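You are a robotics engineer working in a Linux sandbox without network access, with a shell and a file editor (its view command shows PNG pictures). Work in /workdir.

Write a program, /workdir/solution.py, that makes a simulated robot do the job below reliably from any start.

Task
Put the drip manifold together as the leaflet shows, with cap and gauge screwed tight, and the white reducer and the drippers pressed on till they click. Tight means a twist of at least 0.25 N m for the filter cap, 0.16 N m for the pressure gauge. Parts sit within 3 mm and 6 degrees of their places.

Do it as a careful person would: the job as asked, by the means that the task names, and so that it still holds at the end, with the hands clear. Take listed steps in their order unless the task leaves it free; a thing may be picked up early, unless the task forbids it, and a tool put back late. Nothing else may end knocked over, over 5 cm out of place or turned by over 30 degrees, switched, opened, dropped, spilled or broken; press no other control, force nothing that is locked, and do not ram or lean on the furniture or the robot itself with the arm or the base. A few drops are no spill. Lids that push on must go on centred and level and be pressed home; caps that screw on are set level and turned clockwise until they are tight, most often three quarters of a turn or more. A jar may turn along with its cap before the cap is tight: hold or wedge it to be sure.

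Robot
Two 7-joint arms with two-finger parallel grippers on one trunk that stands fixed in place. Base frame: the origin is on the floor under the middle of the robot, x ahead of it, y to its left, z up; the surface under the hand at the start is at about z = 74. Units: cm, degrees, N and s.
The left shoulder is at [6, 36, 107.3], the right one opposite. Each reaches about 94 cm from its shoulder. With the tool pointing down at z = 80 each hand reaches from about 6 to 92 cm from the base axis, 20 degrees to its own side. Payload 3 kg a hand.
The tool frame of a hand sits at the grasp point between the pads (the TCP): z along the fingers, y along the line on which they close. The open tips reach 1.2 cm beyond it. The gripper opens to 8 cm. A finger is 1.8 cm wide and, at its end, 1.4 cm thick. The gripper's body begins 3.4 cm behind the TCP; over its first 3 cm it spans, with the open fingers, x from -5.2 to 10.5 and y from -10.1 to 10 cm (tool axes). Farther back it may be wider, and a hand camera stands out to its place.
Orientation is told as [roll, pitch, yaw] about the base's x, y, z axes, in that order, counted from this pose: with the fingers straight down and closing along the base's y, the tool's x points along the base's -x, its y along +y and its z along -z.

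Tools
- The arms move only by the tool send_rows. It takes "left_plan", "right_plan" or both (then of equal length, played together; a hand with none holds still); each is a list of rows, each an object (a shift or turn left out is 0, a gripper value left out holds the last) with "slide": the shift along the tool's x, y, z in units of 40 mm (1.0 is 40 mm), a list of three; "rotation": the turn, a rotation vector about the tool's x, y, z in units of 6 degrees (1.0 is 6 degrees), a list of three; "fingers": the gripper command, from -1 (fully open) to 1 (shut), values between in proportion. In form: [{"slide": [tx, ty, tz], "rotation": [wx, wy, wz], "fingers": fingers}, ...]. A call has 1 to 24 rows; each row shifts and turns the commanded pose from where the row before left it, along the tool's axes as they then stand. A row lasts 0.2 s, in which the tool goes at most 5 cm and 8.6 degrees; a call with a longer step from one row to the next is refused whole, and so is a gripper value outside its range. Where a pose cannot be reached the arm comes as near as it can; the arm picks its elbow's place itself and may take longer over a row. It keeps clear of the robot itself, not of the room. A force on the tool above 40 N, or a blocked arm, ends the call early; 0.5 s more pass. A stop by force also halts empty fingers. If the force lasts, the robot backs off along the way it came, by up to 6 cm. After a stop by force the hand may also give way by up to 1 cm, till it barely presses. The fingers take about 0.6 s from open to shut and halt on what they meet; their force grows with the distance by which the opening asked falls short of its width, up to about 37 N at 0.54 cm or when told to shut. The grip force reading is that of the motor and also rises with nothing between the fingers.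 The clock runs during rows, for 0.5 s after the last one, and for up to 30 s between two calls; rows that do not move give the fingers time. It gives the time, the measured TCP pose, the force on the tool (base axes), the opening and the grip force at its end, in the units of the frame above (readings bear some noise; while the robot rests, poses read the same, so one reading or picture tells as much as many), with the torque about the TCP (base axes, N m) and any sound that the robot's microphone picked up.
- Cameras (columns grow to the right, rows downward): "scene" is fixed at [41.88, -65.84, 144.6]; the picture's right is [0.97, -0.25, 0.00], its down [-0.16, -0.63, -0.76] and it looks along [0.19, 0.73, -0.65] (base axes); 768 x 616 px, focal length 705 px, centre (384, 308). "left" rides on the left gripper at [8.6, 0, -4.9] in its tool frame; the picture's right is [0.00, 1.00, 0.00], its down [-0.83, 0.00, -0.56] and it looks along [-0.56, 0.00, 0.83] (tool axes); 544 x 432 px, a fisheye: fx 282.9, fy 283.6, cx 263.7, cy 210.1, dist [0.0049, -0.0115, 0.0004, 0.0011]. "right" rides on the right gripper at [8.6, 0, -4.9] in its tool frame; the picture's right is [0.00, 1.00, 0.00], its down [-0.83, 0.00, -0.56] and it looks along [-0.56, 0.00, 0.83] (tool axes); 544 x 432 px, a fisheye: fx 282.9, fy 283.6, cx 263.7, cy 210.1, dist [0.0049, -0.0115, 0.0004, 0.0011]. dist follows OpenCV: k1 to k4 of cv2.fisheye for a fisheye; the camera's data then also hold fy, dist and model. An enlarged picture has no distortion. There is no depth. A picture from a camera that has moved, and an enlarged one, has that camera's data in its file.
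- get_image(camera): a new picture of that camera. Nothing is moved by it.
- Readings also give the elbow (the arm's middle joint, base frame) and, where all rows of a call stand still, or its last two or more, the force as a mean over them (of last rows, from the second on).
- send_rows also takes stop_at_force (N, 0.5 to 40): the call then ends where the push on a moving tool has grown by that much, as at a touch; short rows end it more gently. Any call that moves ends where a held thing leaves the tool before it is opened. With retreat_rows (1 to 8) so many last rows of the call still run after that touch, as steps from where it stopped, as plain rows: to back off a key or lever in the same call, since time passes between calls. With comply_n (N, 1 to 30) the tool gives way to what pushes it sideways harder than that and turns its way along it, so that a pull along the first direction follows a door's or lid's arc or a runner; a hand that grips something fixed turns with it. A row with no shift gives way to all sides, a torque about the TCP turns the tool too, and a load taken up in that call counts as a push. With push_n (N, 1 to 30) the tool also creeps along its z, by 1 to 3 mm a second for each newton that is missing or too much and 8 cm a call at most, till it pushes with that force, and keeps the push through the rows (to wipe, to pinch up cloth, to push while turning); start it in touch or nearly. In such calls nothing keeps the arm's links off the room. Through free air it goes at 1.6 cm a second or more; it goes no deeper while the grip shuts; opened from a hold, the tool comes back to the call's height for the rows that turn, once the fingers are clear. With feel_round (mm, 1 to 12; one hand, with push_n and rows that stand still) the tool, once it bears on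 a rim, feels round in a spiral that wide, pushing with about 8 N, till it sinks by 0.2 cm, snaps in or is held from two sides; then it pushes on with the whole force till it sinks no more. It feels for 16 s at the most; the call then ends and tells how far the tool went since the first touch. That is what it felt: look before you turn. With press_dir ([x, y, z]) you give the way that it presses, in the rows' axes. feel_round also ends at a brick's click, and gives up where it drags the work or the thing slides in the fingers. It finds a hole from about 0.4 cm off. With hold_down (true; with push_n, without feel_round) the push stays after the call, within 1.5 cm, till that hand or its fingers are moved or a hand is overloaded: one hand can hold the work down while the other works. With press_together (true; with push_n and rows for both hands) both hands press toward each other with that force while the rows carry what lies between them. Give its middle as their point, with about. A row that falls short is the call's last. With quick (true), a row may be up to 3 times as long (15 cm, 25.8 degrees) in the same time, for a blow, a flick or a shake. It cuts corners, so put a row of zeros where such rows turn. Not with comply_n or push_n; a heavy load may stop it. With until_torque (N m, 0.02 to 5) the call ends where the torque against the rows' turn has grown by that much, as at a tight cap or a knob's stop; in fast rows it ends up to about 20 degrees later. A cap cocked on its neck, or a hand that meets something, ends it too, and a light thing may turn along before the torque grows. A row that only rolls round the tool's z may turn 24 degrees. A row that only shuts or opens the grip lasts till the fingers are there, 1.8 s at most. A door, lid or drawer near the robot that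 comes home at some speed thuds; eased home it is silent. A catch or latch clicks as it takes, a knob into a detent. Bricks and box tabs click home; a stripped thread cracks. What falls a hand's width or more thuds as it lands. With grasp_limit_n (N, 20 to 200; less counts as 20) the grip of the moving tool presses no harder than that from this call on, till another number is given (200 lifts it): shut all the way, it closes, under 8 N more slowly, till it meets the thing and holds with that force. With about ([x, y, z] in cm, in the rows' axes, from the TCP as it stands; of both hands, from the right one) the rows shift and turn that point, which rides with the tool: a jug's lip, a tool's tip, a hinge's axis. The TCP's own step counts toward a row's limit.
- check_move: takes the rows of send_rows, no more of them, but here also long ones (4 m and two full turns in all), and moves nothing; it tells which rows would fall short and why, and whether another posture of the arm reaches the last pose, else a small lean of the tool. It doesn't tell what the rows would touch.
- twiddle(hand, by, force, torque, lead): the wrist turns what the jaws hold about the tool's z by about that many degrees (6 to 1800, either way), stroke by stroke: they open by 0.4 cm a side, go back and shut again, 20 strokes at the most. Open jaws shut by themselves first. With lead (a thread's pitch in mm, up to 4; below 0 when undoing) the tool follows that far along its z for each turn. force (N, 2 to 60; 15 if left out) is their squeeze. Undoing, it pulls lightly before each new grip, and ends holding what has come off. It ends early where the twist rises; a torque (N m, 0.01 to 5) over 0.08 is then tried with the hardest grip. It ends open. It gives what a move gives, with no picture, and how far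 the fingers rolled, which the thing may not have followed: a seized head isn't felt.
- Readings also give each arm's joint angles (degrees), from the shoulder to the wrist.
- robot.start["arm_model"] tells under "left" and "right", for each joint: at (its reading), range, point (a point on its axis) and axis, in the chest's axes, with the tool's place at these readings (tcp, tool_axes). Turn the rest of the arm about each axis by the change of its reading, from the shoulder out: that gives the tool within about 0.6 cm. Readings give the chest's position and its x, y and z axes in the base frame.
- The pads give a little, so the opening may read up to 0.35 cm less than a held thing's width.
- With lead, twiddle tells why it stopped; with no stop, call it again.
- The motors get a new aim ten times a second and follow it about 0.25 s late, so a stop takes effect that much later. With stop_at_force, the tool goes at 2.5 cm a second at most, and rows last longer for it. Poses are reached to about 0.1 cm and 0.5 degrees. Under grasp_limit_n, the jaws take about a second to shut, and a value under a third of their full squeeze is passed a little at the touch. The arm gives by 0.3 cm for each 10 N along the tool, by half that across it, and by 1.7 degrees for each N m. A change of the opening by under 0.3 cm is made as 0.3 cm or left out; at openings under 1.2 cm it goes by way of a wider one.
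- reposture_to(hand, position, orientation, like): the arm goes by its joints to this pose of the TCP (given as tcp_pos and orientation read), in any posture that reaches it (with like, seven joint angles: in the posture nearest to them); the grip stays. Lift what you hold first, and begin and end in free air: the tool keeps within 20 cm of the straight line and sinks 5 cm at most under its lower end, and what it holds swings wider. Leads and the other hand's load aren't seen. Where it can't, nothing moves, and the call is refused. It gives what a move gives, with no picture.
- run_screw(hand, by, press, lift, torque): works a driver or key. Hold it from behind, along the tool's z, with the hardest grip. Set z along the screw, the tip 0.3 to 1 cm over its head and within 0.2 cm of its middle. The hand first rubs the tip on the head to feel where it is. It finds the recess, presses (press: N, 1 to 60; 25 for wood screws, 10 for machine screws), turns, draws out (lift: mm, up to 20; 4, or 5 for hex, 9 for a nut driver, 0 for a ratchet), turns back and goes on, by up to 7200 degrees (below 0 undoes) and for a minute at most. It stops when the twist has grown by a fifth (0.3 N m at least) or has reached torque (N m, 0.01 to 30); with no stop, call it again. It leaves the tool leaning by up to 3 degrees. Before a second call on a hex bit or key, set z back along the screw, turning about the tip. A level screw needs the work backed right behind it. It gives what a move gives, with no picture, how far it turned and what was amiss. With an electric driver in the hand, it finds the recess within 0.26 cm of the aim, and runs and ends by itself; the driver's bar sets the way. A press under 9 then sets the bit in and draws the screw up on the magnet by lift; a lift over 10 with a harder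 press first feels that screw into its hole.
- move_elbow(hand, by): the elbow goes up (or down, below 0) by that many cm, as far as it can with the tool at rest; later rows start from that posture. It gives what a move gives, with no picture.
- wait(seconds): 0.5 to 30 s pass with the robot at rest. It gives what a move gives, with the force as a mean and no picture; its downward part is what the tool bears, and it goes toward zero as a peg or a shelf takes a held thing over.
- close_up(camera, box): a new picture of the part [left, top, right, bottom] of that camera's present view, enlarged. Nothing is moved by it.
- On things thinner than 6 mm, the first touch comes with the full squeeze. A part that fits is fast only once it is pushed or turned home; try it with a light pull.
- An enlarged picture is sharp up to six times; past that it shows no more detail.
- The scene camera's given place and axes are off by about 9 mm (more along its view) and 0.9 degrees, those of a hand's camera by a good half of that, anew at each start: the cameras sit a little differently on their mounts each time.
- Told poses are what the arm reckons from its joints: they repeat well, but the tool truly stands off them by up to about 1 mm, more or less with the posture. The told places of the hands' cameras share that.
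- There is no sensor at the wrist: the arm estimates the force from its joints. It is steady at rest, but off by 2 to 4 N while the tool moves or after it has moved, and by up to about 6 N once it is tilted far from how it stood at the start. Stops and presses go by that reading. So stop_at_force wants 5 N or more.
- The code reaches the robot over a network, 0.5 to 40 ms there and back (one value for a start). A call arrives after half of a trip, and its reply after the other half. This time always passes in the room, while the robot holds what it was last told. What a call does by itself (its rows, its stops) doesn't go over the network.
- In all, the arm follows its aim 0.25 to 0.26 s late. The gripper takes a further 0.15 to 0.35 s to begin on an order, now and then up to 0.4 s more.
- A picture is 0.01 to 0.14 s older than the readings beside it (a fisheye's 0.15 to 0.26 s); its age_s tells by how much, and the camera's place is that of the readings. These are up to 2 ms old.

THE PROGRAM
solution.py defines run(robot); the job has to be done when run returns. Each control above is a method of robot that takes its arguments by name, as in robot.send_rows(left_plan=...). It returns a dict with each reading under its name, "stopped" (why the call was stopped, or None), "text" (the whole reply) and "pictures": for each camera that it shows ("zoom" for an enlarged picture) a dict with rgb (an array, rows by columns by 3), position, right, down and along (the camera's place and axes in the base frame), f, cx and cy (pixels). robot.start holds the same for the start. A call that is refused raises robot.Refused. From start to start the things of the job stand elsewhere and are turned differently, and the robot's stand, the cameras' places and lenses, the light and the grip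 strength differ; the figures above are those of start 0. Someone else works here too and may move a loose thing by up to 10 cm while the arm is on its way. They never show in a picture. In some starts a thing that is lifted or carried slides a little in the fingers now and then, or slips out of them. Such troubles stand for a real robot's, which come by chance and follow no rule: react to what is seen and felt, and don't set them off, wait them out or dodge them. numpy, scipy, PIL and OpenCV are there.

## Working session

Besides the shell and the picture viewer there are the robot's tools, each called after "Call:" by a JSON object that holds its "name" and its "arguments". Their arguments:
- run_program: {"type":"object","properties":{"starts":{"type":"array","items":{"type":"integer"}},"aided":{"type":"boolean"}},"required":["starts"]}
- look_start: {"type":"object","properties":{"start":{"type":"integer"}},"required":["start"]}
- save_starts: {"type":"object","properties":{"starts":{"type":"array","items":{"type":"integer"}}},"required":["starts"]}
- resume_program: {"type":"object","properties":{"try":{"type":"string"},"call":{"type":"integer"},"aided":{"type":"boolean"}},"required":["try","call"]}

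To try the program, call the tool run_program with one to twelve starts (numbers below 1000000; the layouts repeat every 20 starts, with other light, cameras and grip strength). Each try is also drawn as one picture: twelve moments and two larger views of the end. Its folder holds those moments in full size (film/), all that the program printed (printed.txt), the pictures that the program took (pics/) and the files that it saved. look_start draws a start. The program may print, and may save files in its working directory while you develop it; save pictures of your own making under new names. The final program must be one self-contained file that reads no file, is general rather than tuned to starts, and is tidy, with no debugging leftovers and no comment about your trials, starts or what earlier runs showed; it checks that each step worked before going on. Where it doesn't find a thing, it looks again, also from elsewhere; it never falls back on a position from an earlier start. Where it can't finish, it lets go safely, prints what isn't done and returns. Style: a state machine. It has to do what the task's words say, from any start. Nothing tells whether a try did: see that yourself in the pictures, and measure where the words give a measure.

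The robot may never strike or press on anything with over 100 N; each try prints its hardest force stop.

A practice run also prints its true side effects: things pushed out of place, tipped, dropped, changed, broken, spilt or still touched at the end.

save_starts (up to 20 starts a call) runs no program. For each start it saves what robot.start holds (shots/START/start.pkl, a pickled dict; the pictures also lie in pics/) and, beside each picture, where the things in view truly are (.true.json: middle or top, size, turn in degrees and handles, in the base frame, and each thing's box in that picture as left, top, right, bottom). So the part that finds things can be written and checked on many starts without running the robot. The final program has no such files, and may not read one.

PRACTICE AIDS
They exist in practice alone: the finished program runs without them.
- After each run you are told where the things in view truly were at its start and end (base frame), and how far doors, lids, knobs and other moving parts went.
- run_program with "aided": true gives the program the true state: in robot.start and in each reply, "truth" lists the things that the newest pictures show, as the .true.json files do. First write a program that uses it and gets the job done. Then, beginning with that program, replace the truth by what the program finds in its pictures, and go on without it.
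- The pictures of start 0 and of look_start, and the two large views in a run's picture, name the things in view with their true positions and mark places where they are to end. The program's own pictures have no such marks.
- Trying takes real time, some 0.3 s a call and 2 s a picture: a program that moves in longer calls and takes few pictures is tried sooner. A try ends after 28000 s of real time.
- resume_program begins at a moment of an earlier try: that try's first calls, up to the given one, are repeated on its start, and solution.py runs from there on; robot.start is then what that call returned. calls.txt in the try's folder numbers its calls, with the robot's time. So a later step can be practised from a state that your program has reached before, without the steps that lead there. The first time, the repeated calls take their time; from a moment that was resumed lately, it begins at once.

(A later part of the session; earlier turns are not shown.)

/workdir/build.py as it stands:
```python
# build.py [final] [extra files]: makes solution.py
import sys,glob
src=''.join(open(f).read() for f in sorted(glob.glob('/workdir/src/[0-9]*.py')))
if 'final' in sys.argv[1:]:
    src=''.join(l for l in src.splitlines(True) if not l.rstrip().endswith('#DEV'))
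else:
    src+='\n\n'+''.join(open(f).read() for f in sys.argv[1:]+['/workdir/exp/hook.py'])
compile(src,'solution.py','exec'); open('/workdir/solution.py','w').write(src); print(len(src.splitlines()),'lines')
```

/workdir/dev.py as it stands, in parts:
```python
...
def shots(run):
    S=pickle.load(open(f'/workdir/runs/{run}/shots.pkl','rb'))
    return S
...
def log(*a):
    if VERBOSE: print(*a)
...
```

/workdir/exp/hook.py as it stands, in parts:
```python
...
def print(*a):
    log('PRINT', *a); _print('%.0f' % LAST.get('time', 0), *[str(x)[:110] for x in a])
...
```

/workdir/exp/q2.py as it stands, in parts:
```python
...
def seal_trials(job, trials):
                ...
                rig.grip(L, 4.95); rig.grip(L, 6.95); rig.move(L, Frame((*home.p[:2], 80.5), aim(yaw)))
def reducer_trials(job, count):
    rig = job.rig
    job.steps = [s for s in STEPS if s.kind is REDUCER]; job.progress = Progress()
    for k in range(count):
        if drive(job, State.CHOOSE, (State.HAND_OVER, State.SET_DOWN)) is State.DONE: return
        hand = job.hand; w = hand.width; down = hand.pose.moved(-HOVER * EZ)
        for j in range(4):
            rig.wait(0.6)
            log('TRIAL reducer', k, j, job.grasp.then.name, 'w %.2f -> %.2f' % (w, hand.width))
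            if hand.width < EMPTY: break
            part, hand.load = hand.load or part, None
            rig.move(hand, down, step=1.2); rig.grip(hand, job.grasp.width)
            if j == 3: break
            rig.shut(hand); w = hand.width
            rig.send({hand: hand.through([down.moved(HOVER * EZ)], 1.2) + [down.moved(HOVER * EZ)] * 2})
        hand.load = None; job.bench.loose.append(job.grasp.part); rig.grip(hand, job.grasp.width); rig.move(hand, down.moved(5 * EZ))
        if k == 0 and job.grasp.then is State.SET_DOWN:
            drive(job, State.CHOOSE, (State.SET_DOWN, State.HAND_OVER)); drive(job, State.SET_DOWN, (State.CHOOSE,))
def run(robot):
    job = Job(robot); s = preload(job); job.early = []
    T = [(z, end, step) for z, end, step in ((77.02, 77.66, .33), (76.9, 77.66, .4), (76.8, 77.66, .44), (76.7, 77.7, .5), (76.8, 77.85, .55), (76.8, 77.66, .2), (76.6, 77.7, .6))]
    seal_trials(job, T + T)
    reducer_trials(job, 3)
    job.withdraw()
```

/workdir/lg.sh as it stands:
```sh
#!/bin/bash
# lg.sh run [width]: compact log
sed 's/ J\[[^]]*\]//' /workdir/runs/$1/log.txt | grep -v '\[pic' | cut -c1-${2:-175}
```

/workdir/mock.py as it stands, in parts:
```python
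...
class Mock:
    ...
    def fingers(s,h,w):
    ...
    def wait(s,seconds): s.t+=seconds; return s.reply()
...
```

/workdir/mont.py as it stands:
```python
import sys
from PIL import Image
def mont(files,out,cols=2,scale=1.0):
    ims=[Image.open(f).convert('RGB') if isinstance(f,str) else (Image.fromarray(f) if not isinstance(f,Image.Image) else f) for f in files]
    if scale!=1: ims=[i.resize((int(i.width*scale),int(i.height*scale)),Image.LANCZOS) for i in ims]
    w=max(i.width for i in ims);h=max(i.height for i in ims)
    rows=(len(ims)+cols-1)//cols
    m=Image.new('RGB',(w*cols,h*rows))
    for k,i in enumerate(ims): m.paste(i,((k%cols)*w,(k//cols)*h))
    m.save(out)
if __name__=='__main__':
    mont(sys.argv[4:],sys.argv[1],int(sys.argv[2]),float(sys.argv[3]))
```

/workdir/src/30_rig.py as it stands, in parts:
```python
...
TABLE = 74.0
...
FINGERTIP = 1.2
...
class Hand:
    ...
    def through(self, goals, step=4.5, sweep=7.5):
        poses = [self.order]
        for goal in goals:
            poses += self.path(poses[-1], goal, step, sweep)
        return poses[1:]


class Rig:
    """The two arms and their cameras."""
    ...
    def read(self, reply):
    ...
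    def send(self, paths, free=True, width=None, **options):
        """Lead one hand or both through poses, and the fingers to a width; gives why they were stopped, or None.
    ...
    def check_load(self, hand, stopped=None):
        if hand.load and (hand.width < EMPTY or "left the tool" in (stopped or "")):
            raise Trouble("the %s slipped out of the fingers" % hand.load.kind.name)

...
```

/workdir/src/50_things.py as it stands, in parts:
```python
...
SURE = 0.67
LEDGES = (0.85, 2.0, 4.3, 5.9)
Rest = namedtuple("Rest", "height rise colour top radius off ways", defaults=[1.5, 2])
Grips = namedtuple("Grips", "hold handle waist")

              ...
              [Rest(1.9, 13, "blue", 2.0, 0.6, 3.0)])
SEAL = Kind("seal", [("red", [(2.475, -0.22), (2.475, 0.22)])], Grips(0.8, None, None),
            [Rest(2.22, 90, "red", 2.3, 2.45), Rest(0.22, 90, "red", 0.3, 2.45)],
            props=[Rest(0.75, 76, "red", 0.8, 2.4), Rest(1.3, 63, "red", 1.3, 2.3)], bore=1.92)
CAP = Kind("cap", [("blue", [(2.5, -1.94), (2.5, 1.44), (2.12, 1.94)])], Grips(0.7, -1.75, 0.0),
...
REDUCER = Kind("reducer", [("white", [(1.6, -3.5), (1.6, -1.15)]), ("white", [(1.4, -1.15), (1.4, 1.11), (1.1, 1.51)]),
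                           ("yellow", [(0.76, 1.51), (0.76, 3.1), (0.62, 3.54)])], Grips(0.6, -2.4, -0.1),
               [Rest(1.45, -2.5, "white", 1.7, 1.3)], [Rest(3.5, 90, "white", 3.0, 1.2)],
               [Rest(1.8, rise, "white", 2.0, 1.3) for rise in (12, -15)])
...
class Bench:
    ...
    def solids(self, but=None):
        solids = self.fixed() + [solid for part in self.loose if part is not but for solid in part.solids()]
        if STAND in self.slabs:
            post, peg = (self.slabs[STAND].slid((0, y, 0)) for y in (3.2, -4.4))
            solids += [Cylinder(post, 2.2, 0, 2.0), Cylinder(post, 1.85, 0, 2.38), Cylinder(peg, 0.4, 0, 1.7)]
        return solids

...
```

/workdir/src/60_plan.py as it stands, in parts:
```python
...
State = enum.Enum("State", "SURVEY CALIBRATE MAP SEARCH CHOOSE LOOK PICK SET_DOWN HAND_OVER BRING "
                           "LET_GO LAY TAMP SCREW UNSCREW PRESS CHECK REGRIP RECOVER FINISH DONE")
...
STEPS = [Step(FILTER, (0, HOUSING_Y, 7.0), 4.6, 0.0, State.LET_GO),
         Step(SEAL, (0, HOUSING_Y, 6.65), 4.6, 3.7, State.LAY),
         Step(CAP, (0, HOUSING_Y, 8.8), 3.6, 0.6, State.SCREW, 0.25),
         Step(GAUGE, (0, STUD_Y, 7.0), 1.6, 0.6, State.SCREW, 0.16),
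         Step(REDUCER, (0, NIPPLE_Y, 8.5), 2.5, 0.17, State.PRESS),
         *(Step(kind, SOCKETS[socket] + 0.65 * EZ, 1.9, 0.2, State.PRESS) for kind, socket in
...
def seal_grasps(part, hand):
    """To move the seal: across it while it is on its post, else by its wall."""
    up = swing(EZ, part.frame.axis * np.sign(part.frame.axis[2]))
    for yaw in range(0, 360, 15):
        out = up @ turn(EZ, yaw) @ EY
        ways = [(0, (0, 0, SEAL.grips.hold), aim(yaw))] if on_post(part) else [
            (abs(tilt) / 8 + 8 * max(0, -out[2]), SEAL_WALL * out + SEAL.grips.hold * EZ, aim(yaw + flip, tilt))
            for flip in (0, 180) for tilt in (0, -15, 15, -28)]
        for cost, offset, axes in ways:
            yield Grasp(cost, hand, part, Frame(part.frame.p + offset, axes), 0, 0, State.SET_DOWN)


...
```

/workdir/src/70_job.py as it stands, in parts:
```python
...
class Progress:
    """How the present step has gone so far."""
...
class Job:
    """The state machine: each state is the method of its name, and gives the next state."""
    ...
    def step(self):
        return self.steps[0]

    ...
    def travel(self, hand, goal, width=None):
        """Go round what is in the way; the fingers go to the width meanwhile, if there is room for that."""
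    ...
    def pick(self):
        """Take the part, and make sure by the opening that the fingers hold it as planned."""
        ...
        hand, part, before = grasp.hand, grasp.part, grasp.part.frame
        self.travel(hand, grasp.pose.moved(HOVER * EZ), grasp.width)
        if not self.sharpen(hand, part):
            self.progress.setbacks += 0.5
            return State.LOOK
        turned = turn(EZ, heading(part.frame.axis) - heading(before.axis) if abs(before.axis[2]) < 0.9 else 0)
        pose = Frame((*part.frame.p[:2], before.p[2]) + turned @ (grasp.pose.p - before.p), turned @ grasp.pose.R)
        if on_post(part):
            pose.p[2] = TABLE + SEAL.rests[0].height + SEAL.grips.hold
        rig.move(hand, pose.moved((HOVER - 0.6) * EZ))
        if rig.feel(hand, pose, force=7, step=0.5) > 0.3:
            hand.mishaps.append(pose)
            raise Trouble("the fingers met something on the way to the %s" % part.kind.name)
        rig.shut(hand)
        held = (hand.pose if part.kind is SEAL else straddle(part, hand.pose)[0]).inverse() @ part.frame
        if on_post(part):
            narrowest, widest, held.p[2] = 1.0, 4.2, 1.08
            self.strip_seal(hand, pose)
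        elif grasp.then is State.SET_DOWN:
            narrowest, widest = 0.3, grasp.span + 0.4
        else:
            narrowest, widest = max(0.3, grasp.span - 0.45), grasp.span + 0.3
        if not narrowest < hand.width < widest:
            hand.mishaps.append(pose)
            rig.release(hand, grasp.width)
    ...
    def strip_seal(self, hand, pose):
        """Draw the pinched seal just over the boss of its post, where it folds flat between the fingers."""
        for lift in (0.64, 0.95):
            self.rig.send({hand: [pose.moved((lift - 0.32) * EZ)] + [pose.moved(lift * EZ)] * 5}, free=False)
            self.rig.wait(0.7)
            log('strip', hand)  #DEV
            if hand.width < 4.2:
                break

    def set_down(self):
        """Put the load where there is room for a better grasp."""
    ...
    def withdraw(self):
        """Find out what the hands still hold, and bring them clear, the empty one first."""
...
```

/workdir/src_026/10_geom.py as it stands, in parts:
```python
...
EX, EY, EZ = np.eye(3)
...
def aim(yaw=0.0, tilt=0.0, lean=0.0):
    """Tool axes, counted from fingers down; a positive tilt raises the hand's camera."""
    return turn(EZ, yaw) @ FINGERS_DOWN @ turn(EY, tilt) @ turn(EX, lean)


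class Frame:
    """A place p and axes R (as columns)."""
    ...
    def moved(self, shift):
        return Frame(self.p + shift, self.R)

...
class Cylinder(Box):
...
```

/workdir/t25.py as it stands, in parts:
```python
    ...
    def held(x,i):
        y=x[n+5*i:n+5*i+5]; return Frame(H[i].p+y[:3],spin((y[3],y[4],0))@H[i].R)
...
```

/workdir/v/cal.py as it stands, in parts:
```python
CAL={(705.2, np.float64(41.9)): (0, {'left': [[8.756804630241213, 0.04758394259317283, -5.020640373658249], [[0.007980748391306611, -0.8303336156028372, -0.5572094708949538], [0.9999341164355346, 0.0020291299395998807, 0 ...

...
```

```bash
cd /workdir; export OMP_NUM_THREADS=1; python3 mock.py -v 1 | grep -B4 -A2 "MOCK hand hits" | cut -c1-200; python3 - <<'EOF'
s=open('exp/q2.py').read()
a=s.index('def reducer_trials')
s=s[:a]+'''def reducer_trials(job, count):
    rig = job.rig
    job.steps = [s for s in STEPS if s.kind is REDUCER]; job.progress = Progress()
    for k in range(count):
        job.progress = Progress()
        st = drive(job, State.CHOOSE, (State.PICK,))
        if st is State.DONE: return
        force = (200, 20)[k % 2]
        shut = Rig.shut; Rig.shut = lambda self, hand, f=force: shut(self, hand, force)
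        try:
            job.pick(); hand = job.hand; w = hand.width
            job.travel(hand, hand.pose.moved(3 * EZ)); rig.wait(1.0); rig.check_load(hand)
            log('TRIAL reducer', k, force, job.grasp.then.name, 'held w %.2f -> %.2f' % (w, hand.width))
            job.set_down()
        except job.troubles as t:
            log('TRIAL reducer', k, force, job.grasp.then.name, 'TROUBLE', t)
            drive(job, State.RECOVER, (State.CHOOSE,))
        Rig.shut = shut
def drive(job,state,until=(State.DONE,)):
    while state not in until and state is not State.DONE:
        try:
            log('==',state.name,job.step.kind.name if job.steps else '')
            state=getattr(job,state.name.lower())()
        except job.troubles as trouble:
            print("trouble in %s: %s"%(state.name,trouble)); job.progress.setbacks+=1; state=State.RECOVER
        if job.progress.setbacks>5 and state is not State.DONE: state=State.FINISH
    return state
def run(robot):
    job = Job(robot); drive(job, State.SURVEY, (State.CHOOSE,)); job.early = []
    T = [(76.6, 77.66, .15), (77.02, 77.66, .33), (76.3, 77.66, .2), (76.8, 77.66, .1), (77.02, 77.66, .1), (76.6, 77.66, .4)]
    seal_trials(job, T + T)
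    reducer_trials(job, 6)
    job.withdraw()
'''
open('exp/q3.py','w').write(s)
EOF
python3 build.py exp/q3.py
```

```text
440 press 0.7 height -0.53 l [69.  23.  82.5] y-47 w2.80 
440 press 0.9 height -0.78 l [69.  23.  82.3] y-47 w2.80 
443 grip 3.6 l [69.  23.  82.3] y-47 w3.60
443 == CHECK reducer
444    MOCK hand hits
444       gap -0.27 l [69.  23.  82.6] y-47 w3.60 ['reducer']
445 move l [69.  23.  87.8] y-47 w3.60  
--
659 == SET_DOWN green dripper
662 move r [47.  -6.1 76.9] y92 w3.90  
665 feel r [47.  -6.1 75.4] y92 w3.90 short 0.00 
667 grip 5.4 r [47.  -6.1 75.4] y92 w5.40
668    MOCK hand hits
668       gap -0.10 r [47.  -6.1 75.7] y92 w5.40 ['green dripper']
669 move r [47.  -6.1 79.9] y92 w5.40  
2126 lines
```

Call:
{"name": "run_program", "arguments": {"starts": [105,107,110,115]}}

```text
start 105: the program ran to its end; ended at 417 s after 255 calls; force stops 0; side effects: none; picture: runs/028_start105/film.png
truly, at the start (base frame, cm): mesh filter middle [81.5, 36.7, 77.0], turned 148.0 degrees; rubber seal middle [68.0, 27.2, 76.2], turned -90.0 degrees; filter cap middle [57.2, 13.1, 75.9], turned -104.0 degrees; pressure gauge middle [70.2, -8.1, 75.6], turned -85.0 degrees; pressure reducer middle [81.8, 18.6, 75.5], turned -113.0 degrees; dripper middle [65.2, -2.4, 75.0], turned -10.0 degrees; dripper middle [51.9, -16.4, 75.0], turned -7.0 degrees; dripper middle [86.4, -12.3, 75.0], turned -175.0 degrees; dripper middle [60.1, 1.6, 75.0], turned 79.0 degrees; dripper middle [64.3, -21.5, 75.0], turned -124.0 degrees; dripper middle [82.3, -20.1, 75.0], turned 44.0 degrees
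truly, at the end (base frame, cm): mesh filter middle [81.5, 36.7, 77.0], turned 148.0 degrees; rubber seal middle [68.1, 27.2, 76.2], turned -76.0 degrees; filter cap middle [57.2, 13.1, 75.9], turned -104.0 degrees; pressure gauge middle [70.2, -8.1, 75.6], turned -85.0 degrees; pressure reducer middle [44.1, 6.0, 75.5], turned -98.0 degrees; dripper middle [65.2, -2.4, 75.0], turned -10.0 degrees; dripper middle [51.9, -16.4, 75.0], turned -7.0 degrees; dripper middle [86.4, -12.3, 75.0], turned -175.0 degrees; dripper middle [60.1, 1.6, 75.0], turned 79.0 degrees; dripper middle [64.3, -21.5, 75.0], turned -124.0 degrees; dripper middle [82.3, -20.1, 75.0], turned 44.0 degrees
robot 418 s, real 1001 s, cpu 57 s, 66 pics

start 107: the program crashed; ended at 245 s after 168 calls; force stops 0; side effects: none; picture: runs/028_start107/film.png
truly, at the start (base frame, cm): mesh filter middle [54.3, 2.7, 77.0], turned -126.0 degrees; rubber seal middle [58.0, 22.2, 76.2], turned -90.0 degrees; filter cap middle [86.4, 20.2, 75.9], turned 73.0 degrees; pressure gauge middle [68.3, 16.9, 75.6], turned -2.0 degrees; pressure reducer middle [41.7, 25.1, 75.5], turned -91.0 degrees; dripper middle [76.4, -4.9, 75.0], turned 86.0 degrees; dripper middle [45.5, -9.6, 75.0], turned -22.0 degrees; dripper middle [71.7, -38.6, 75.0], turned -22.0 degrees; dripper middle [58.2, -35.1, 75.0], turned -33.0 degrees; dripper middle [74.8, -24.3, 75.0], turned -90.0 degrees; dripper middle [67.9, -23.0, 75.0], turned 45.0 degrees
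truly, at the end (base frame, cm): mesh filter middle [54.3, 2.7, 77.0], turned -126.0 degrees; rubber seal middle [58.1, 22.2, 76.2], turned -74.0 degrees; filter cap middle [86.4, 20.2, 75.9], turned 73.0 degrees; pressure gauge middle [68.3, 16.9, 75.6], turned -2.0 degrees; pressure reducer middle [42.5, 19.8, 75.5], turned 36.0 degrees; dripper middle [76.4, -4.9, 75.0], turned 86.0 degrees; dripper middle [45.5, -9.6, 75.0], turned -22.0 degrees; dripper middle [71.7, -38.6, 75.0], turned -22.0 degrees; dripper middle [58.2, -35.1, 75.0], turned -33.0 degrees; dripper middle [74.8, -24.3, 75.0], turned -90.0 degrees; dripper middle [67.9, -23.0, 75.0], turned 45.0 degrees
robot 245 s, real 595 s, cpu 24 s, 46 pics
Traceback (most recent call last):
  File "solution.py", line 2124, in run
    try: _run(robot)
         ~~~~^^^^^^^
  File "solution.py", line 2081, in run
    reducer_trials(job, 6)
    ~~~~~~~~~~~~~~^^^^^^^^
  File "solution.py", line 2063, in reducer_trials
    job.set_down()
    ~~~~~~~~~~~~^^
  File "solution.py", line 1693, in set_down
    if part.kind is self.step.kind and self.seats:
       ^^^^^^^^^
AttributeError: 'NoneType' object has no attribute 'kind'

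start 110: the program ran to its end; ended at 420 s after 267 calls; force stops 1, the hardest at 40 N; side effects: none; picture: runs/028_start110/film.png
truly, at the start (base frame, cm): mesh filter middle [58.3, 2.4, 77.0], turned 87.0 degrees; rubber seal middle [58.0, 37.2, 76.2], turned -90.0 degrees; filter cap middle [45.6, 33.7, 75.9], turned -139.0 degrees; pressure gauge middle [57.7, 21.1, 75.6], turned -39.0 degrees; pressure reducer middle [74.2, 40.6, 75.5], turned -111.0 degrees; dripper middle [49.8, 11.6, 75.0], turned 142.0 degrees; dripper middle [55.2, 10.5, 75.0], turned -5.0 degrees; dripper middle [76.2, 0.0, 75.0], turned 90.0 degrees; dripper middle [67.6, -27.3, 75.0], turned -117.0 degrees; dripper middle [73.4, -10.4, 75.0], turned 139.0 degrees; dripper middle [56.0, -29.4, 75.0], turned -155.0 degrees; leaflet middle [89.7, 13.1, 87.3], turned -88.0 degrees
truly, at the end (base frame, cm): mesh filter middle [58.3, 2.4, 77.0], turned 87.0 degrees; rubber seal middle [58.0, 37.2, 76.2], turned -74.0 degrees; filter cap middle [45.6, 33.7, 75.9], turned -139.0 degrees; pressure gauge middle [57.7, 21.1, 75.6], turned -39.0 degrees; pressure reducer middle [44.0, 0.0, 75.5], turned 88.0 degrees; dripper middle [49.8, 11.6, 75.0], turned 142.0 degrees; dripper middle [55.2, 10.5, 75.0], turned -5.0 degrees; dripper middle [76.2, 0.0, 75.0], turned 90.0 degrees; dripper middle [67.6, -27.3, 75.0], turned -117.0 degrees; dripper middle [73.4, -10.4, 75.0], turned 139.0 degrees; dripper middle [56.0, -29.4, 75.0], turned -155.0 degrees
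robot 420 s, real 1001 s, cpu 47 s, 67 pics

start 115: the program crashed; ended at 220 s after 145 calls; force stops 0; side effects: none; picture: runs/028_start115/film.png
truly, at the start (base frame, cm): mesh filter middle [81.3, 28.2, 77.0], turned 34.0 degrees; rubber seal middle [68.0, 22.2, 76.2], turned -90.0 degrees; filter cap middle [82.6, 17.2, 75.9], turned 15.0 degrees; pressure gauge middle [63.0, -1.8, 75.6], turned -130.0 degrees; pressure reducer middle [76.9, 37.7, 75.5], turned 140.0 degrees; dripper middle [77.6, -41.6, 75.0], turned -127.0 degrees; dripper middle [62.1, -8.7, 75.0], turned -12.0 degrees; dripper middle [93.6, -42.3, 75.0], turned 112.0 degrees; dripper middle [66.4, -19.4, 75.0], turned 57.0 degrees; dripper middle [68.9, -36.1, 75.0], turned -27.0 degrees; dripper middle [54.4, -37.4, 75.0], turned -153.0 degrees
truly, at the end (base frame, cm): mesh filter middle [81.3, 28.2, 77.0], turned 34.0 degrees; rubber seal middle [68.0, 20.3, 76.0], turned -107.0 degrees; filter cap middle [82.6, 17.2, 75.9], turned 15.0 degrees; pressure gauge middle [63.0, -1.8, 75.6], turned -130.0 degrees; pressure reducer middle [86.0, 39.7, 75.5], turned 137.0 degrees; dripper middle [77.6, -41.6, 75.0], turned -127.0 degrees; dripper middle [62.1, -8.7, 75.0], turned -12.0 degrees; dripper middle [93.6, -42.3, 75.0], turned 112.0 degrees; dripper middle [66.4, -19.4, 75.0], turned 57.0 degrees; dripper middle [68.9, -36.1, 75.0], turned -27.0 degrees; dripper middle [54.4, -37.4, 75.0], turned -153.0 degrees
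robot 220 s, real 533 s, cpu 22 s, 41 pics
Traceback (most recent call last):
  File "solution.py", line 2124, in run
    try: _run(robot)
         ~~~~^^^^^^^
  File "solution.py", line 2081, in run
    reducer_trials(job, 6)
    ~~~~~~~~~~~~~~^^^^^^^^
  File "solution.py", line 2063, in reducer_trials
    job.set_down()
    ~~~~~~~~~~~~^^
  File "solution.py", line 1693, in set_down
    if part.kind is self.step.kind and self.seats:
       ^^^^^^^^^
AttributeError: 'NoneType' object has no attribute 'kind'
```

```bash
cd /workdir; for s in 105 107 110 115; do echo "#### $s"; ./lg.sh 028_start$s 200 | grep "TRIAL\|back\|trouble\|HEARD" | sed 's/array//; s/np.float64//'; done
```

```text
#### 105
  72.9 TRIAL z 76.60 (76.63) end 77.66 (77.66) step 0.15 w0 4.90 -> w 2.30 (([ 0.1 , -0.  ,  0.97,  0.1 ,  0.7 ]), (1.0)) 
  76.6    back 1.00 [-0.02 -0.01  0.07] lean 0.9
  84.5 TRIAL z 77.02 (77.02) end 77.66 (77.63) step 0.33 w0 4.92 -> w 4.90  
  86.6    back 1.00 [-0.07  0.    0.09] lean 0.9
  95.0 TRIAL z 76.30 (76.32) end 77.66 (77.70) step 0.20 w0 4.92 -> w 2.30 (([ 0.12, -0.  ,  1.01,  0.06,  0.9 ]), (1.0)) 
  98.7    back 1.00 [-0.14 -0.01  0.09] lean 0.9
 107.3 TRIAL z 76.80 (76.77) end 77.66 (77.76) step 0.10 w0 4.92 -> w 2.30 (([ 0.19,  0.01,  1.04, -0.2 ,  1.09]), (1.0)) 
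 111.2    back 1.00 [-0.08  0.01  0.09] lean 0.9
 119.5 TRIAL z 77.02 (77.01) end 77.66 (77.68) step 0.10 w0 4.92 -> w 2.30 (([ 0.17,  0.01,  0.96, -0.59,  1.22]), (1.0)) 
 123.3    back 1.00 [-0.11 -0.01  0.1 ] lean 0.9
 131.0 TRIAL z 76.60 (76.59) end 77.66 (77.73) step 0.40 w0 4.92 -> w 2.30 (([ 0.15,  0.01,  1.  , -1.21,  0.7 ]), (1.0)) 
 134.7    back 1.00 [-0.11 -0.01  0.1 ] lean 0.9
 143.1 TRIAL z 76.60 (76.57) end 77.66 (77.70) step 0.15 w0 4.92 -> w 2.27 (([0.33, 0.02, 0.9 , 3.22, 1.91]), (1.0)) 
 146.6    back 1.00 [-0.15 -0.01  0.07] lean 0.9
 154.6 TRIAL z 77.02 (77.03) end 77.66 (77.72) step 0.33 w0 4.80 -> w 2.25 (([ 0.49,  0.  ,  0.86, -0.01,  2.52]), (1.0)) 
 158.3    back 1.00 [-0.19 -0.02  0.09] lean 1.0
 168.0 TRIAL z 76.30 (76.30) end 77.66 (77.68) step 0.20 w0 4.80 -> w 2.25 (([0.31, 0.01, 0.87, 0.22, 1.76]), (1.0)) 
 171.6    back 1.00 [-0.13 -0.02  0.1 ] lean 0.9
 180.5 TRIAL z 76.80 (76.82) end 77.66 (77.73) step 0.10 w0 4.75 -> w 2.25 (([0.33, 0.  , 0.89, 0.16, 1.88]), (1.0)) 
 184.0    back 1.00 [-0.15 -0.01  0.08] lean 0.9
 193.1 TRIAL z 77.02 (76.96) end 77.66 (77.70) step 0.10 w0 4.80 -> w 2.25 (([ 0.1 ,  0.01,  0.91, -0.22,  1.77]), (1.0)) 
 196.8    back 1.00 [ 0.1  -0.02  0.09] lean 0.9
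 204.3 TRIAL z 76.60 (76.66) end 77.66 (77.70) step 0.40 w0 4.78 -> w 2.25 (([0.14, 0.01, 0.89, 0.7 , 1.26]), (1.0)) 
 208.2    back 1.00 [-0.01 -0.    0.1 ] lean 1.0
 233.5 TRIAL reducer 0 200 SET_DOWN TROUBLE the reducer slipped out of the fingers
 292.1 TRIAL reducer 1 20 SET_DOWN held w 2.73 -> 2.73
 331.0 TRIAL reducer 2 200 HAND_OVER held w 3.08 -> 3.08
 355.3 TRIAL reducer 3 20 HAND_OVER held w 3.12 -> 3.12
 379.1 TRIAL reducer 4 200 HAND_OVER held w 3.10 -> 3.10
 403.3 TRIAL reducer 5 20 HAND_OVER held w 3.12 -> 3.12
#### 107
  73.2 TRIAL z 76.60 (76.61) end 77.66 (77.68) step 0.15 w0 4.91 -> w 2.30 (([ 0.13,  0.02,  1.03, -0.  ,  0.67]), (1.0)) 
  77.0    back 1.00 [-0.03  0.02  0.05] lean 0.9
  85.1 TRIAL z 77.02 (77.00) end 77.66 (77.64) step 0.33 w0 4.93 -> w 4.75  
  87.4    back 1.00 [0.22 0.06 0.05] lean 0.8
 108.6    back 1.00 [-0.09 -0.07  0.05] lean 1.0
 117.1 TRIAL z 76.30 (76.31) end 77.66 (77.74) step 0.20 w0 4.79 -> w 2.30 (([0.21, 0.01, 1.04, 0.72, 1.32]), (1.0)) : the held thing left the tool; the comman
 120.9    back 1.00 [0.01 0.04 0.05] lean 1.0
 130.0 TRIAL z 76.80 (76.74) end 77.66 (77.72) step 0.10 w0 4.77 -> w 2.27 (([0.18, 0.02, 1.01, 0.39, 1.51]), (1.0)) 
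 133.9    back 1.00 [0.02 0.   0.08] lean 0.9
 142.2 TRIAL z 77.02 (77.04) end 77.66 (77.68) step 0.10 w0 4.81 -> w 2.27 (([ 0.16,  0.01,  0.97, -0.19,  1.62]), (1.0)) 
 145.8    back 1.00 [-0.04 -0.01  0.07] lean 1.0
 153.6 TRIAL z 76.60 (76.60) end 77.66 (77.65) step 0.40 w0 4.75 -> w 2.27 (([ 0.16,  0.01,  0.96, -0.2 ,  1.43]), (1.0)) 
 157.2    back 1.00 [-0.03  0.02  0.08] lean 0.9
 166.6 TRIAL z 76.60 (76.63) end 77.66 (77.70) step 0.15 w0 4.75 -> w 2.27 (([0.21, 0.01, 0.98, 0.51, 1.42]), (1.0)) 
 170.2    back 1.00 [ 0.01 -0.01  0.08] lean 0.9
 178.5 TRIAL z 77.02 (77.05) end 77.66 (77.66) step 0.33 w0 4.79 -> w 2.27 (([0.22, 0.01, 0.95, 0.24, 1.35]), (1.0)) 
 182.3    back 1.00 [0.03 0.01 0.08] lean 0.9
 190.9 TRIAL z 76.30 (76.36) end 77.66 (77.68) step 0.20 w0 4.79 -> w 2.27 (([0.12, 0.01, 0.99, 0.23, 1.38]), (1.0)) : the held thing left the tool; the comman
 194.5    back 1.00 [0.03 0.01 0.06] lean 1.0
 203.5 TRIAL z 76.80 (76.85) end 77.66 (77.73) step 0.10 w0 4.79 -> w 2.27 (([ 0.11,  0.01,  0.98, -0.02,  1.22]), (1.0)) 
 207.3    back 1.00 [0.09 0.02 0.05] lean 1.0
 215.8 TRIAL z 77.02 (76.97) end 77.66 (77.72) step 0.10 w0 4.79 -> w 2.27 (([0.09, 0.01, 1.01, 0.17, 1.57]), (1.0)) 
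 219.5    back 1.00 [0.12 0.02 0.07] lean 0.9
 228.0 TRIAL z 76.60 (76.65) end 77.66 (77.67) step 0.40 w0 4.75 -> w 2.27 (([ 0.1 ,  0.01,  0.97, -0.28,  1.24]), (1.0)) 
 231.8    back 1.00 [0.04 0.   0.06] lean 1.0
 244.9 TRIAL reducer 0 200 HAND_OVER held w 5.17 -> 5.17
Traceback (most recent call last):
#### 110
  72.6 TRIAL z 76.60 (76.62) end 77.66 (77.67) step 0.15 w0 4.92 -> w 2.32 (([ 0.14, -0.  ,  1.1 ,  0.73,  0.83]), (1.0)) 
  76.2    back 1.00 [-0.1   0.    0.04] lean 0.7
  84.0 TRIAL z 77.02 (77.01) end 77.66 (77.67) step 0.33 w0 4.92 -> w 2.28 (([0.22, 0.  , 1.05, 0.17, 1.15]), (1.0)) 
  87.6    back 1.00 [-0.21 -0.    0.04] lean 0.7
 109.3    back 1.00 [-0.05 -0.    0.02] lean 0.8
 118.2 TRIAL z 76.30 (76.32) end 77.66 (77.66) step 0.20 w0 4.92 -> w 2.29 (([0.19, 0.01, 1.04, 0.18, 1.06]), (1.0)) 
 122.2    back 1.00 [-0.13  0.03  0.05] lean 0.7
 131.3 TRIAL z 76.80 (76.83) end 77.66 (77.69) step 0.10 w0 4.93 -> w 2.30 (([0.14, 0.02, 1.08, 1.27, 1.02]), (1.0)) 
 134.7    back 1.00 [-0.08  0.01  0.03] lean 0.8
 143.6 TRIAL z 77.02 (76.99) end 77.66 (77.68) step 0.10 w0 4.91 -> w 2.26 (([ 0.35, -0.  ,  0.98,  0.66,  1.87]), (1.0)) 
 147.2    back 1.00 [-0.09 -0.01  0.04] lean 0.8
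 155.2 TRIAL z 76.60 (76.64) end 77.66 (77.65) step 0.40 w0 4.80 -> w 2.26 (([ 0.29, -0.01,  0.98, -1.98,  1.61]), (1.0)) 
 159.0    back 1.00 [-0.16 -0.01  0.04] lean 0.8
 167.5 TRIAL z 76.60 (76.58) end 77.66 (77.70) step 0.15 w0 4.78 -> w 2.26 (([ 0.33, -0.  ,  1.02,  0.68,  1.81]), (1.0)) 
 171.6    back 1.00 [-0.13  0.01  0.03] lean 0.7
 179.5 TRIAL z 77.02 (76.98) end 77.66 (77.66) step 0.33 w0 4.79 -> w 2.26 (([ 0.22, -0.  ,  0.98,  0.56,  1.44]), (1.0)) 
 183.1    back 1.00 [-0.1  -0.02  0.02] lean 0.8
 191.2 TRIAL z 76.30 (76.29) end 77.66 (77.72) step 0.20 w0 4.79 -> w 2.26 (([ 0.33, -0.  ,  1.03,  0.49,  1.94]), (1.0)) 
 195.1    back 1.00 [-0.08  0.    0.04] lean 0.8
 203.8 TRIAL z 76.80 (76.79) end 77.66 (77.79) step 0.10 w0 4.79 -> w 2.26 (([ 0.27,  0.  ,  1.07, -0.93,  2.07]), (1.0)) 
 208.1    back 1.00 [-0.13 -0.01  0.01] lean 0.8
 216.9 TRIAL z 77.02 (77.04) end 77.66 (77.72) step 0.10 w0 4.79 -> w 2.26 (([ 0.35, -0.  ,  1.04,  0.3 ,  1.66]), (1.0)) 
 220.6    back 1.00 [-0.09  0.03  0.05] lean 0.7
 227.2 TRIAL z 76.60 (76.52) end 77.66 (77.40) step 0.40 w0 4.78 -> w 3.25  : the force on the tool passed its limit a
 229.9    back 1.00 [0.   0.02 0.01] lean 0.7
 246.3 TRIAL reducer 0 200 SET_DOWN held w 2.66 -> 2.66
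 285.0 TRIAL reducer 1 20 HAND_OVER held w 3.12 -> 3.12
 305.7 TRIAL reducer 2 200 HAND_OVER TROUBLE the reducer slipped out of the fingers
 358.1 TRIAL reducer 3 20 HAND_OVER held w 3.12 -> 3.12
 382.4 TRIAL reducer 4 200 HAND_OVER held w 3.10 -> 3.10
 406.5 TRIAL reducer 5 20 HAND_OVER held w 3.12 -> 3.12
#### 115
  72.2 TRIAL z 76.60 (76.59) end 77.66 (77.77) step 0.15 w0 4.90 -> w 2.32 (([0.14, 0.  , 1.05, 1.92, 1.  ]), (1.0)) ): the held thing left the tool; the comma
  76.2    back 1.00 [-0.12  0.02  0.04] lean 0.9
  83.6 TRIAL z 77.02 (77.05) end 77.66 (77.72) step 0.33 w0 4.92 -> w 0.00  : the held thing left the tool; the comman
  86.1    back 1.00 [-0.02 -0.25  0.04] lean 1.0
 111.2    back 1.00 [-0.07  0.01  0.04] lean 0.9
 120.0 TRIAL z 76.30 (76.31) end 77.66 (77.69) step 0.20 w0 4.93 -> w 2.32 (([0.06, 0.  , 1.09, 0.38, 0.63]), (1.0)) 
 123.7    back 1.00 [-0.05 -0.    0.04] lean 0.9
 132.4 TRIAL z 76.80 (76.82) end 77.66 (77.74) step 0.10 w0 4.91 -> w 2.27 (([ 0.27,  0.  ,  0.98, -1.59,  1.05]), (1.0)) 
 136.2    back 1.00 [-0.13 -0.01  0.06] lean 0.9
 145.0 TRIAL z 77.02 (77.01) end 77.66 (77.61) step 0.10 w0 4.80 -> w 2.27 (([0.33, 0.02, 0.9 , 1.94, 1.51]), (1.0)) : the held thing left the tool; the comman
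 148.7    back 1.00 [-0.18 -0.01  0.07] lean 0.9
 157.3 TRIAL z 76.60 (76.60) end 77.66 (77.69) step 0.40 w0 4.76 -> w 2.26 (([ 0.3 ,  0.02,  0.97, -0.22,  1.82]), (1.0)) 
 161.1    back 1.00 [-0.07 -0.01  0.06] lean 0.9
 169.8 TRIAL z 76.60 (76.65) end 77.66 (77.64) step 0.15 w0 4.78 -> w 2.26 (([0.21, 0.02, 0.92, 0.09, 1.58]), (1.0)) 
 173.7    back 1.00 [-0.03 -0.01  0.05] lean 0.9
 181.5 TRIAL z 77.02 (77.03) end 77.66 (77.69) step 0.33 w0 4.79 -> w 2.27 (([ 0.19,  0.01,  0.94, -2.67,  1.58]), (1.0)) 
 185.6    back 1.00 [0.   0.02 0.07] lean 0.9
 194.7 TRIAL z 76.30 (76.30) end 77.66 (77.70) step 0.20 w0 4.79 -> w 2.28 (([ 0.17,  0.02,  1.01, -0.37,  1.4 ]), (1.0)) 
 198.4    back 1.00 [-0.03  0.03  0.02] lean 0.9
 207.2 TRIAL z 76.80 (76.77) end 77.66 (77.66) step 0.10 w0 4.79 -> w 0.60  ): the held thing left the tool; the comma
 209.7    back 0.22 [-0.46 -0.09  0.82] lean 12.1
 220.2 TRIAL reducer 0 200 SET_DOWN held w 4.09 -> 4.09
Traceback (most recent call last):
```

```bash
cd /workdir; grep -n "pic" runs/028_start115/log.txt | tail -8 | cut -c1-120; ls runs/028_start115/film; python3 - <<'EOF'
from dev import *
S=shots('028_start115'); ims=[]
for i in range(len(S)-6,len(S)):
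    im=cv2.imdecode(S[i]['png'],1); ims.append(cv2.resize(im,(640,int(640*im.shape[0]/im.shape[1])))[:500]); ims[-1]=np.pad(ims[-1],((0,500-len(ims[-1])),(0,0),(0,0)))
cv2.imwrite('v/a.png',np.vstack([np.hstack(ims[:3]),np.hstack(ims[3:])])[:,:,::-1])
EOF
```

```text
131:   [pic 33 left zoom<inhand<seal_trials]
136:   [pic 34 left zoom<seal_trials<run]
141:   [pic 35 left zoom<inhand<seal_trials]
146:   [pic 36 left zoom<seal_trials<run]
154:   [pic 37 left zoom<seal_trials<run]
160:   [pic 38 left look<look<drive]
163:   [pic 39 left zoom<sharpen<look]
167:   [pic 40 left zoom<sharpen<pick]
00_0s.png
01_11s.png
02_33s.png
03_60s.png
04_76s.png
05_90s.png
06_110s.png
07_126s.png
08_149s.png
09_169s.png
10_198s.png
11_220s.png
```

View /workdir/v/a.png

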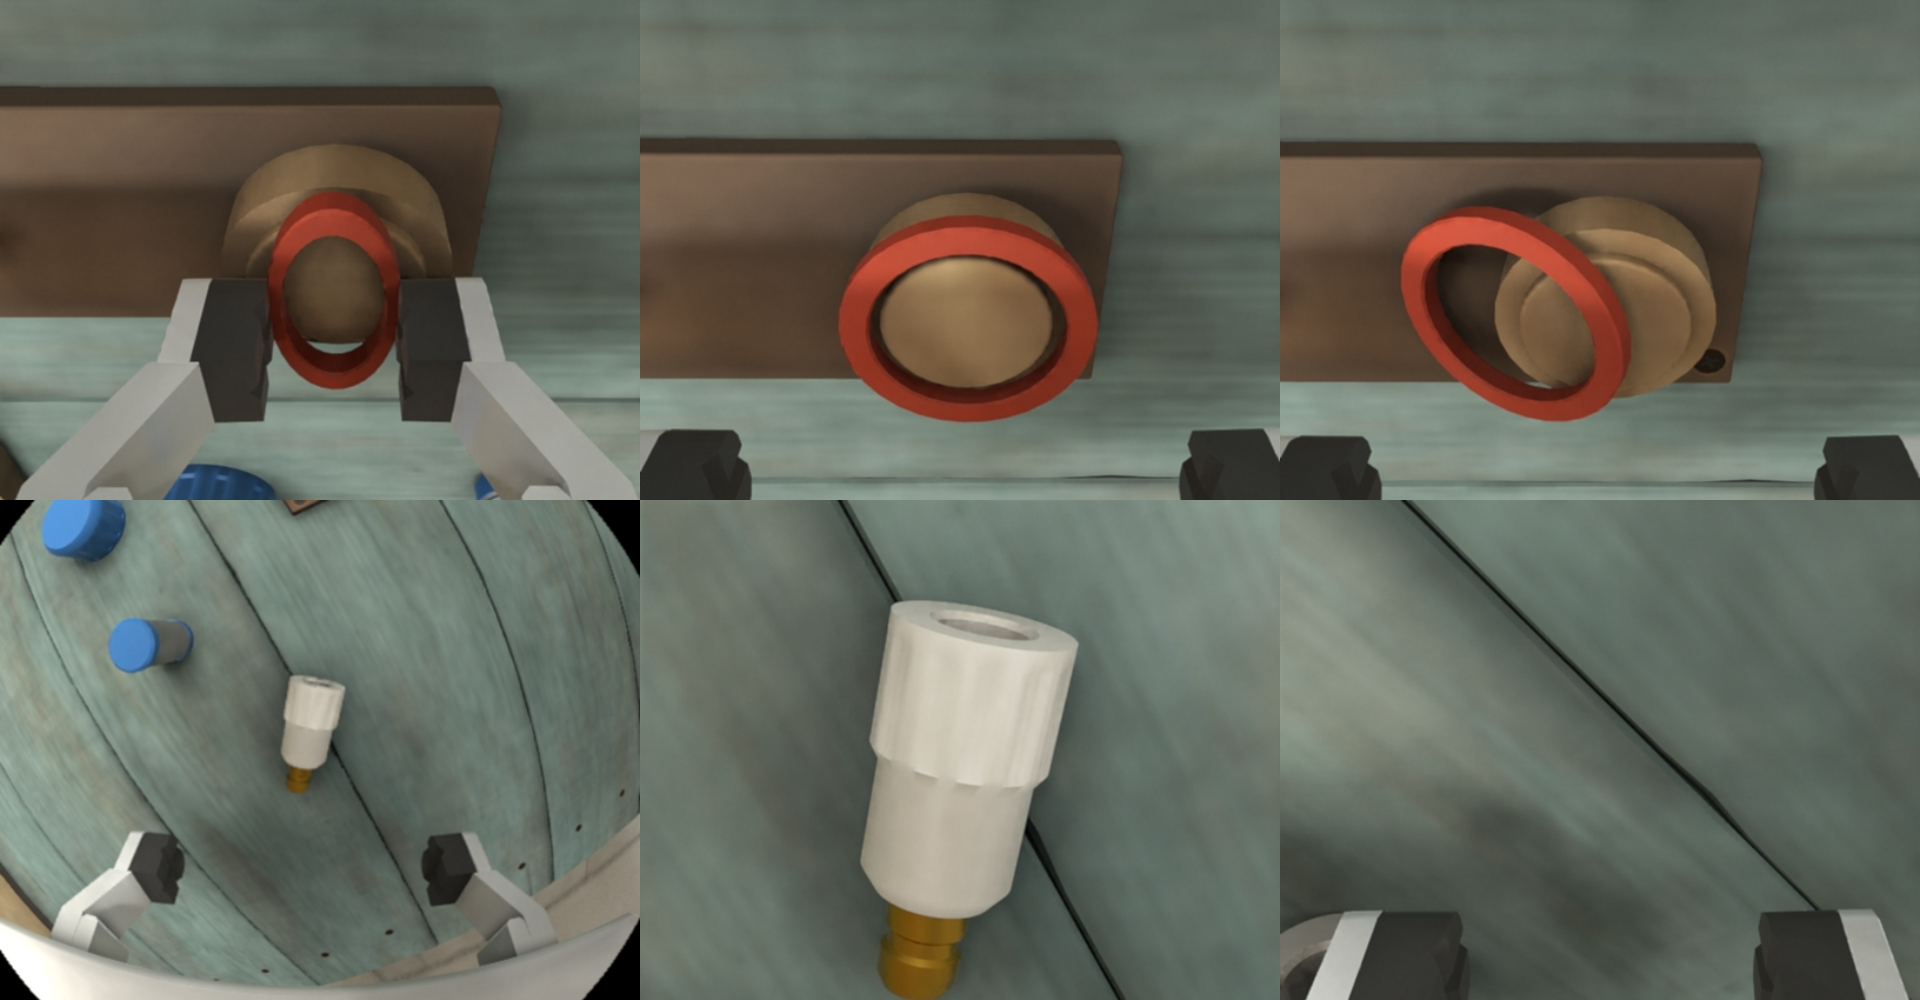

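```bash
cd /workdir; cat > sub.py <<'EOF'
def sub(p,a,b,n=1):
    s=open(p).read(); assert s.count(a)==n,(p,a,s.count(a)); open(p,'w').write(s.replace(a,b))
EOF
python3 - <<'EOF'
from sub import sub
p='src/50_things.py'
sub(p,'''props=[Rest(0.75, 76, "red", 0.8, 2.4), Rest(1.3, 63, "red", 1.3, 2.3)], bore=1.92)''',
 '''props=[Rest(0.75, 76, "red", 0.8, 2.4), *(Rest(z, 63, "red", z, 2.3) for z in (1.3, 1.95))], bore=1.92)''')
sub(p,"Cylinder(post, 1.85, 0, 2.38)","Cylinder(post, 1.85, 0, BOSS_TOP)")
sub(p,"LEDGES = (0.85, 2.0, 4.3, 5.9)\n","LEDGES = (0.85, 2.0, 4.3, 5.9)\nBOSS_TOP = 2.38\n")
p='src/60_plan.py'
sub(p,"ways = [(0, (0, 0, SEAL.grips.hold), aim(yaw))] if","ways = [(0, (0, 0, SEAL.grips.handle), aim(yaw))] if")
sub('src/50_things.py',"Grips(0.8, None, None)","Grips(0.8, 0.25, None)")
p='src/70_job.py'
sub(p,"TABLE + SEAL.rests[0].height + SEAL.grips.hold","TABLE + SEAL.rests[0].height + SEAL.grips.handle")
sub(p,"narrowest, widest, held.p[2] = 1.0, 4.2, 1.08","narrowest, widest, held.p[2] = 1.6, 3.0, 1.05")
sub(p,'''        """Draw the pinched seal just over the boss of its post, where it folds flat between the fingers."""
        for lift in (0.64, 0.95):
            self.rig.send({hand: [pose.moved((lift - 0.32) * EZ)] + [pose.moved(lift * EZ)] * 5}, free=False)
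            self.rig.wait(0.7)
            log('strip', hand)  #DEV
            if hand.width < 4.2:
                break
''','''        """Draw the pinched seal slowly up till the fingertips are just over the boss of its post; there it folds."""
        for over in (0.08, 0.12, 0.3):
            goal = Frame((*pose.p[:2], TABLE + BOSS_TOP + FINGERTIP + over), pose.R)
            stopped = self.rig.send({hand: hand.through([goal], 0.15) + [goal] * 4}, free=False)
            self.rig.wait(0.7)
            log('strip', hand, stopped or '')  #DEV
            if hand.width < 3.0:
                break
''')
sub(p,"stopped = self.rig.send({hand: hand.through([goal], 0.15) + [goal] * 4}, free=False)","self.rig.send({hand: hand.through([goal], 0.15) + [goal] * 4}, free=False)")
sub(p,"log('strip', hand, stopped or '')","log('strip', hand)")
EOF
export OMP_NUM_THREADS=1; python3 mock.py 3 | cut -c1-600;  python3 build.py
```

```text
3 done 11 robot 924 calls 419 pics 96 cpu 31 fil:Bl1 sea:Sl0 sea:Bl0 cap:Bl2/t0n29 <the cap resists with 0.45 N m> gau:Bl6/t0n10 <the gauge resists with 0.45 N m> red:Hl8/t-8n1 red:Hl5 red:Sr4 red:Hl3 gre:Sr0 gre:Hl2 gre:Sr4 gre:Hl3 yel:Sr0 yel:Hl2 yel:Sr5 yel:Hl2 <The manifold is put together.> {'CHECK:hand hits': 1}
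2059 lines
```

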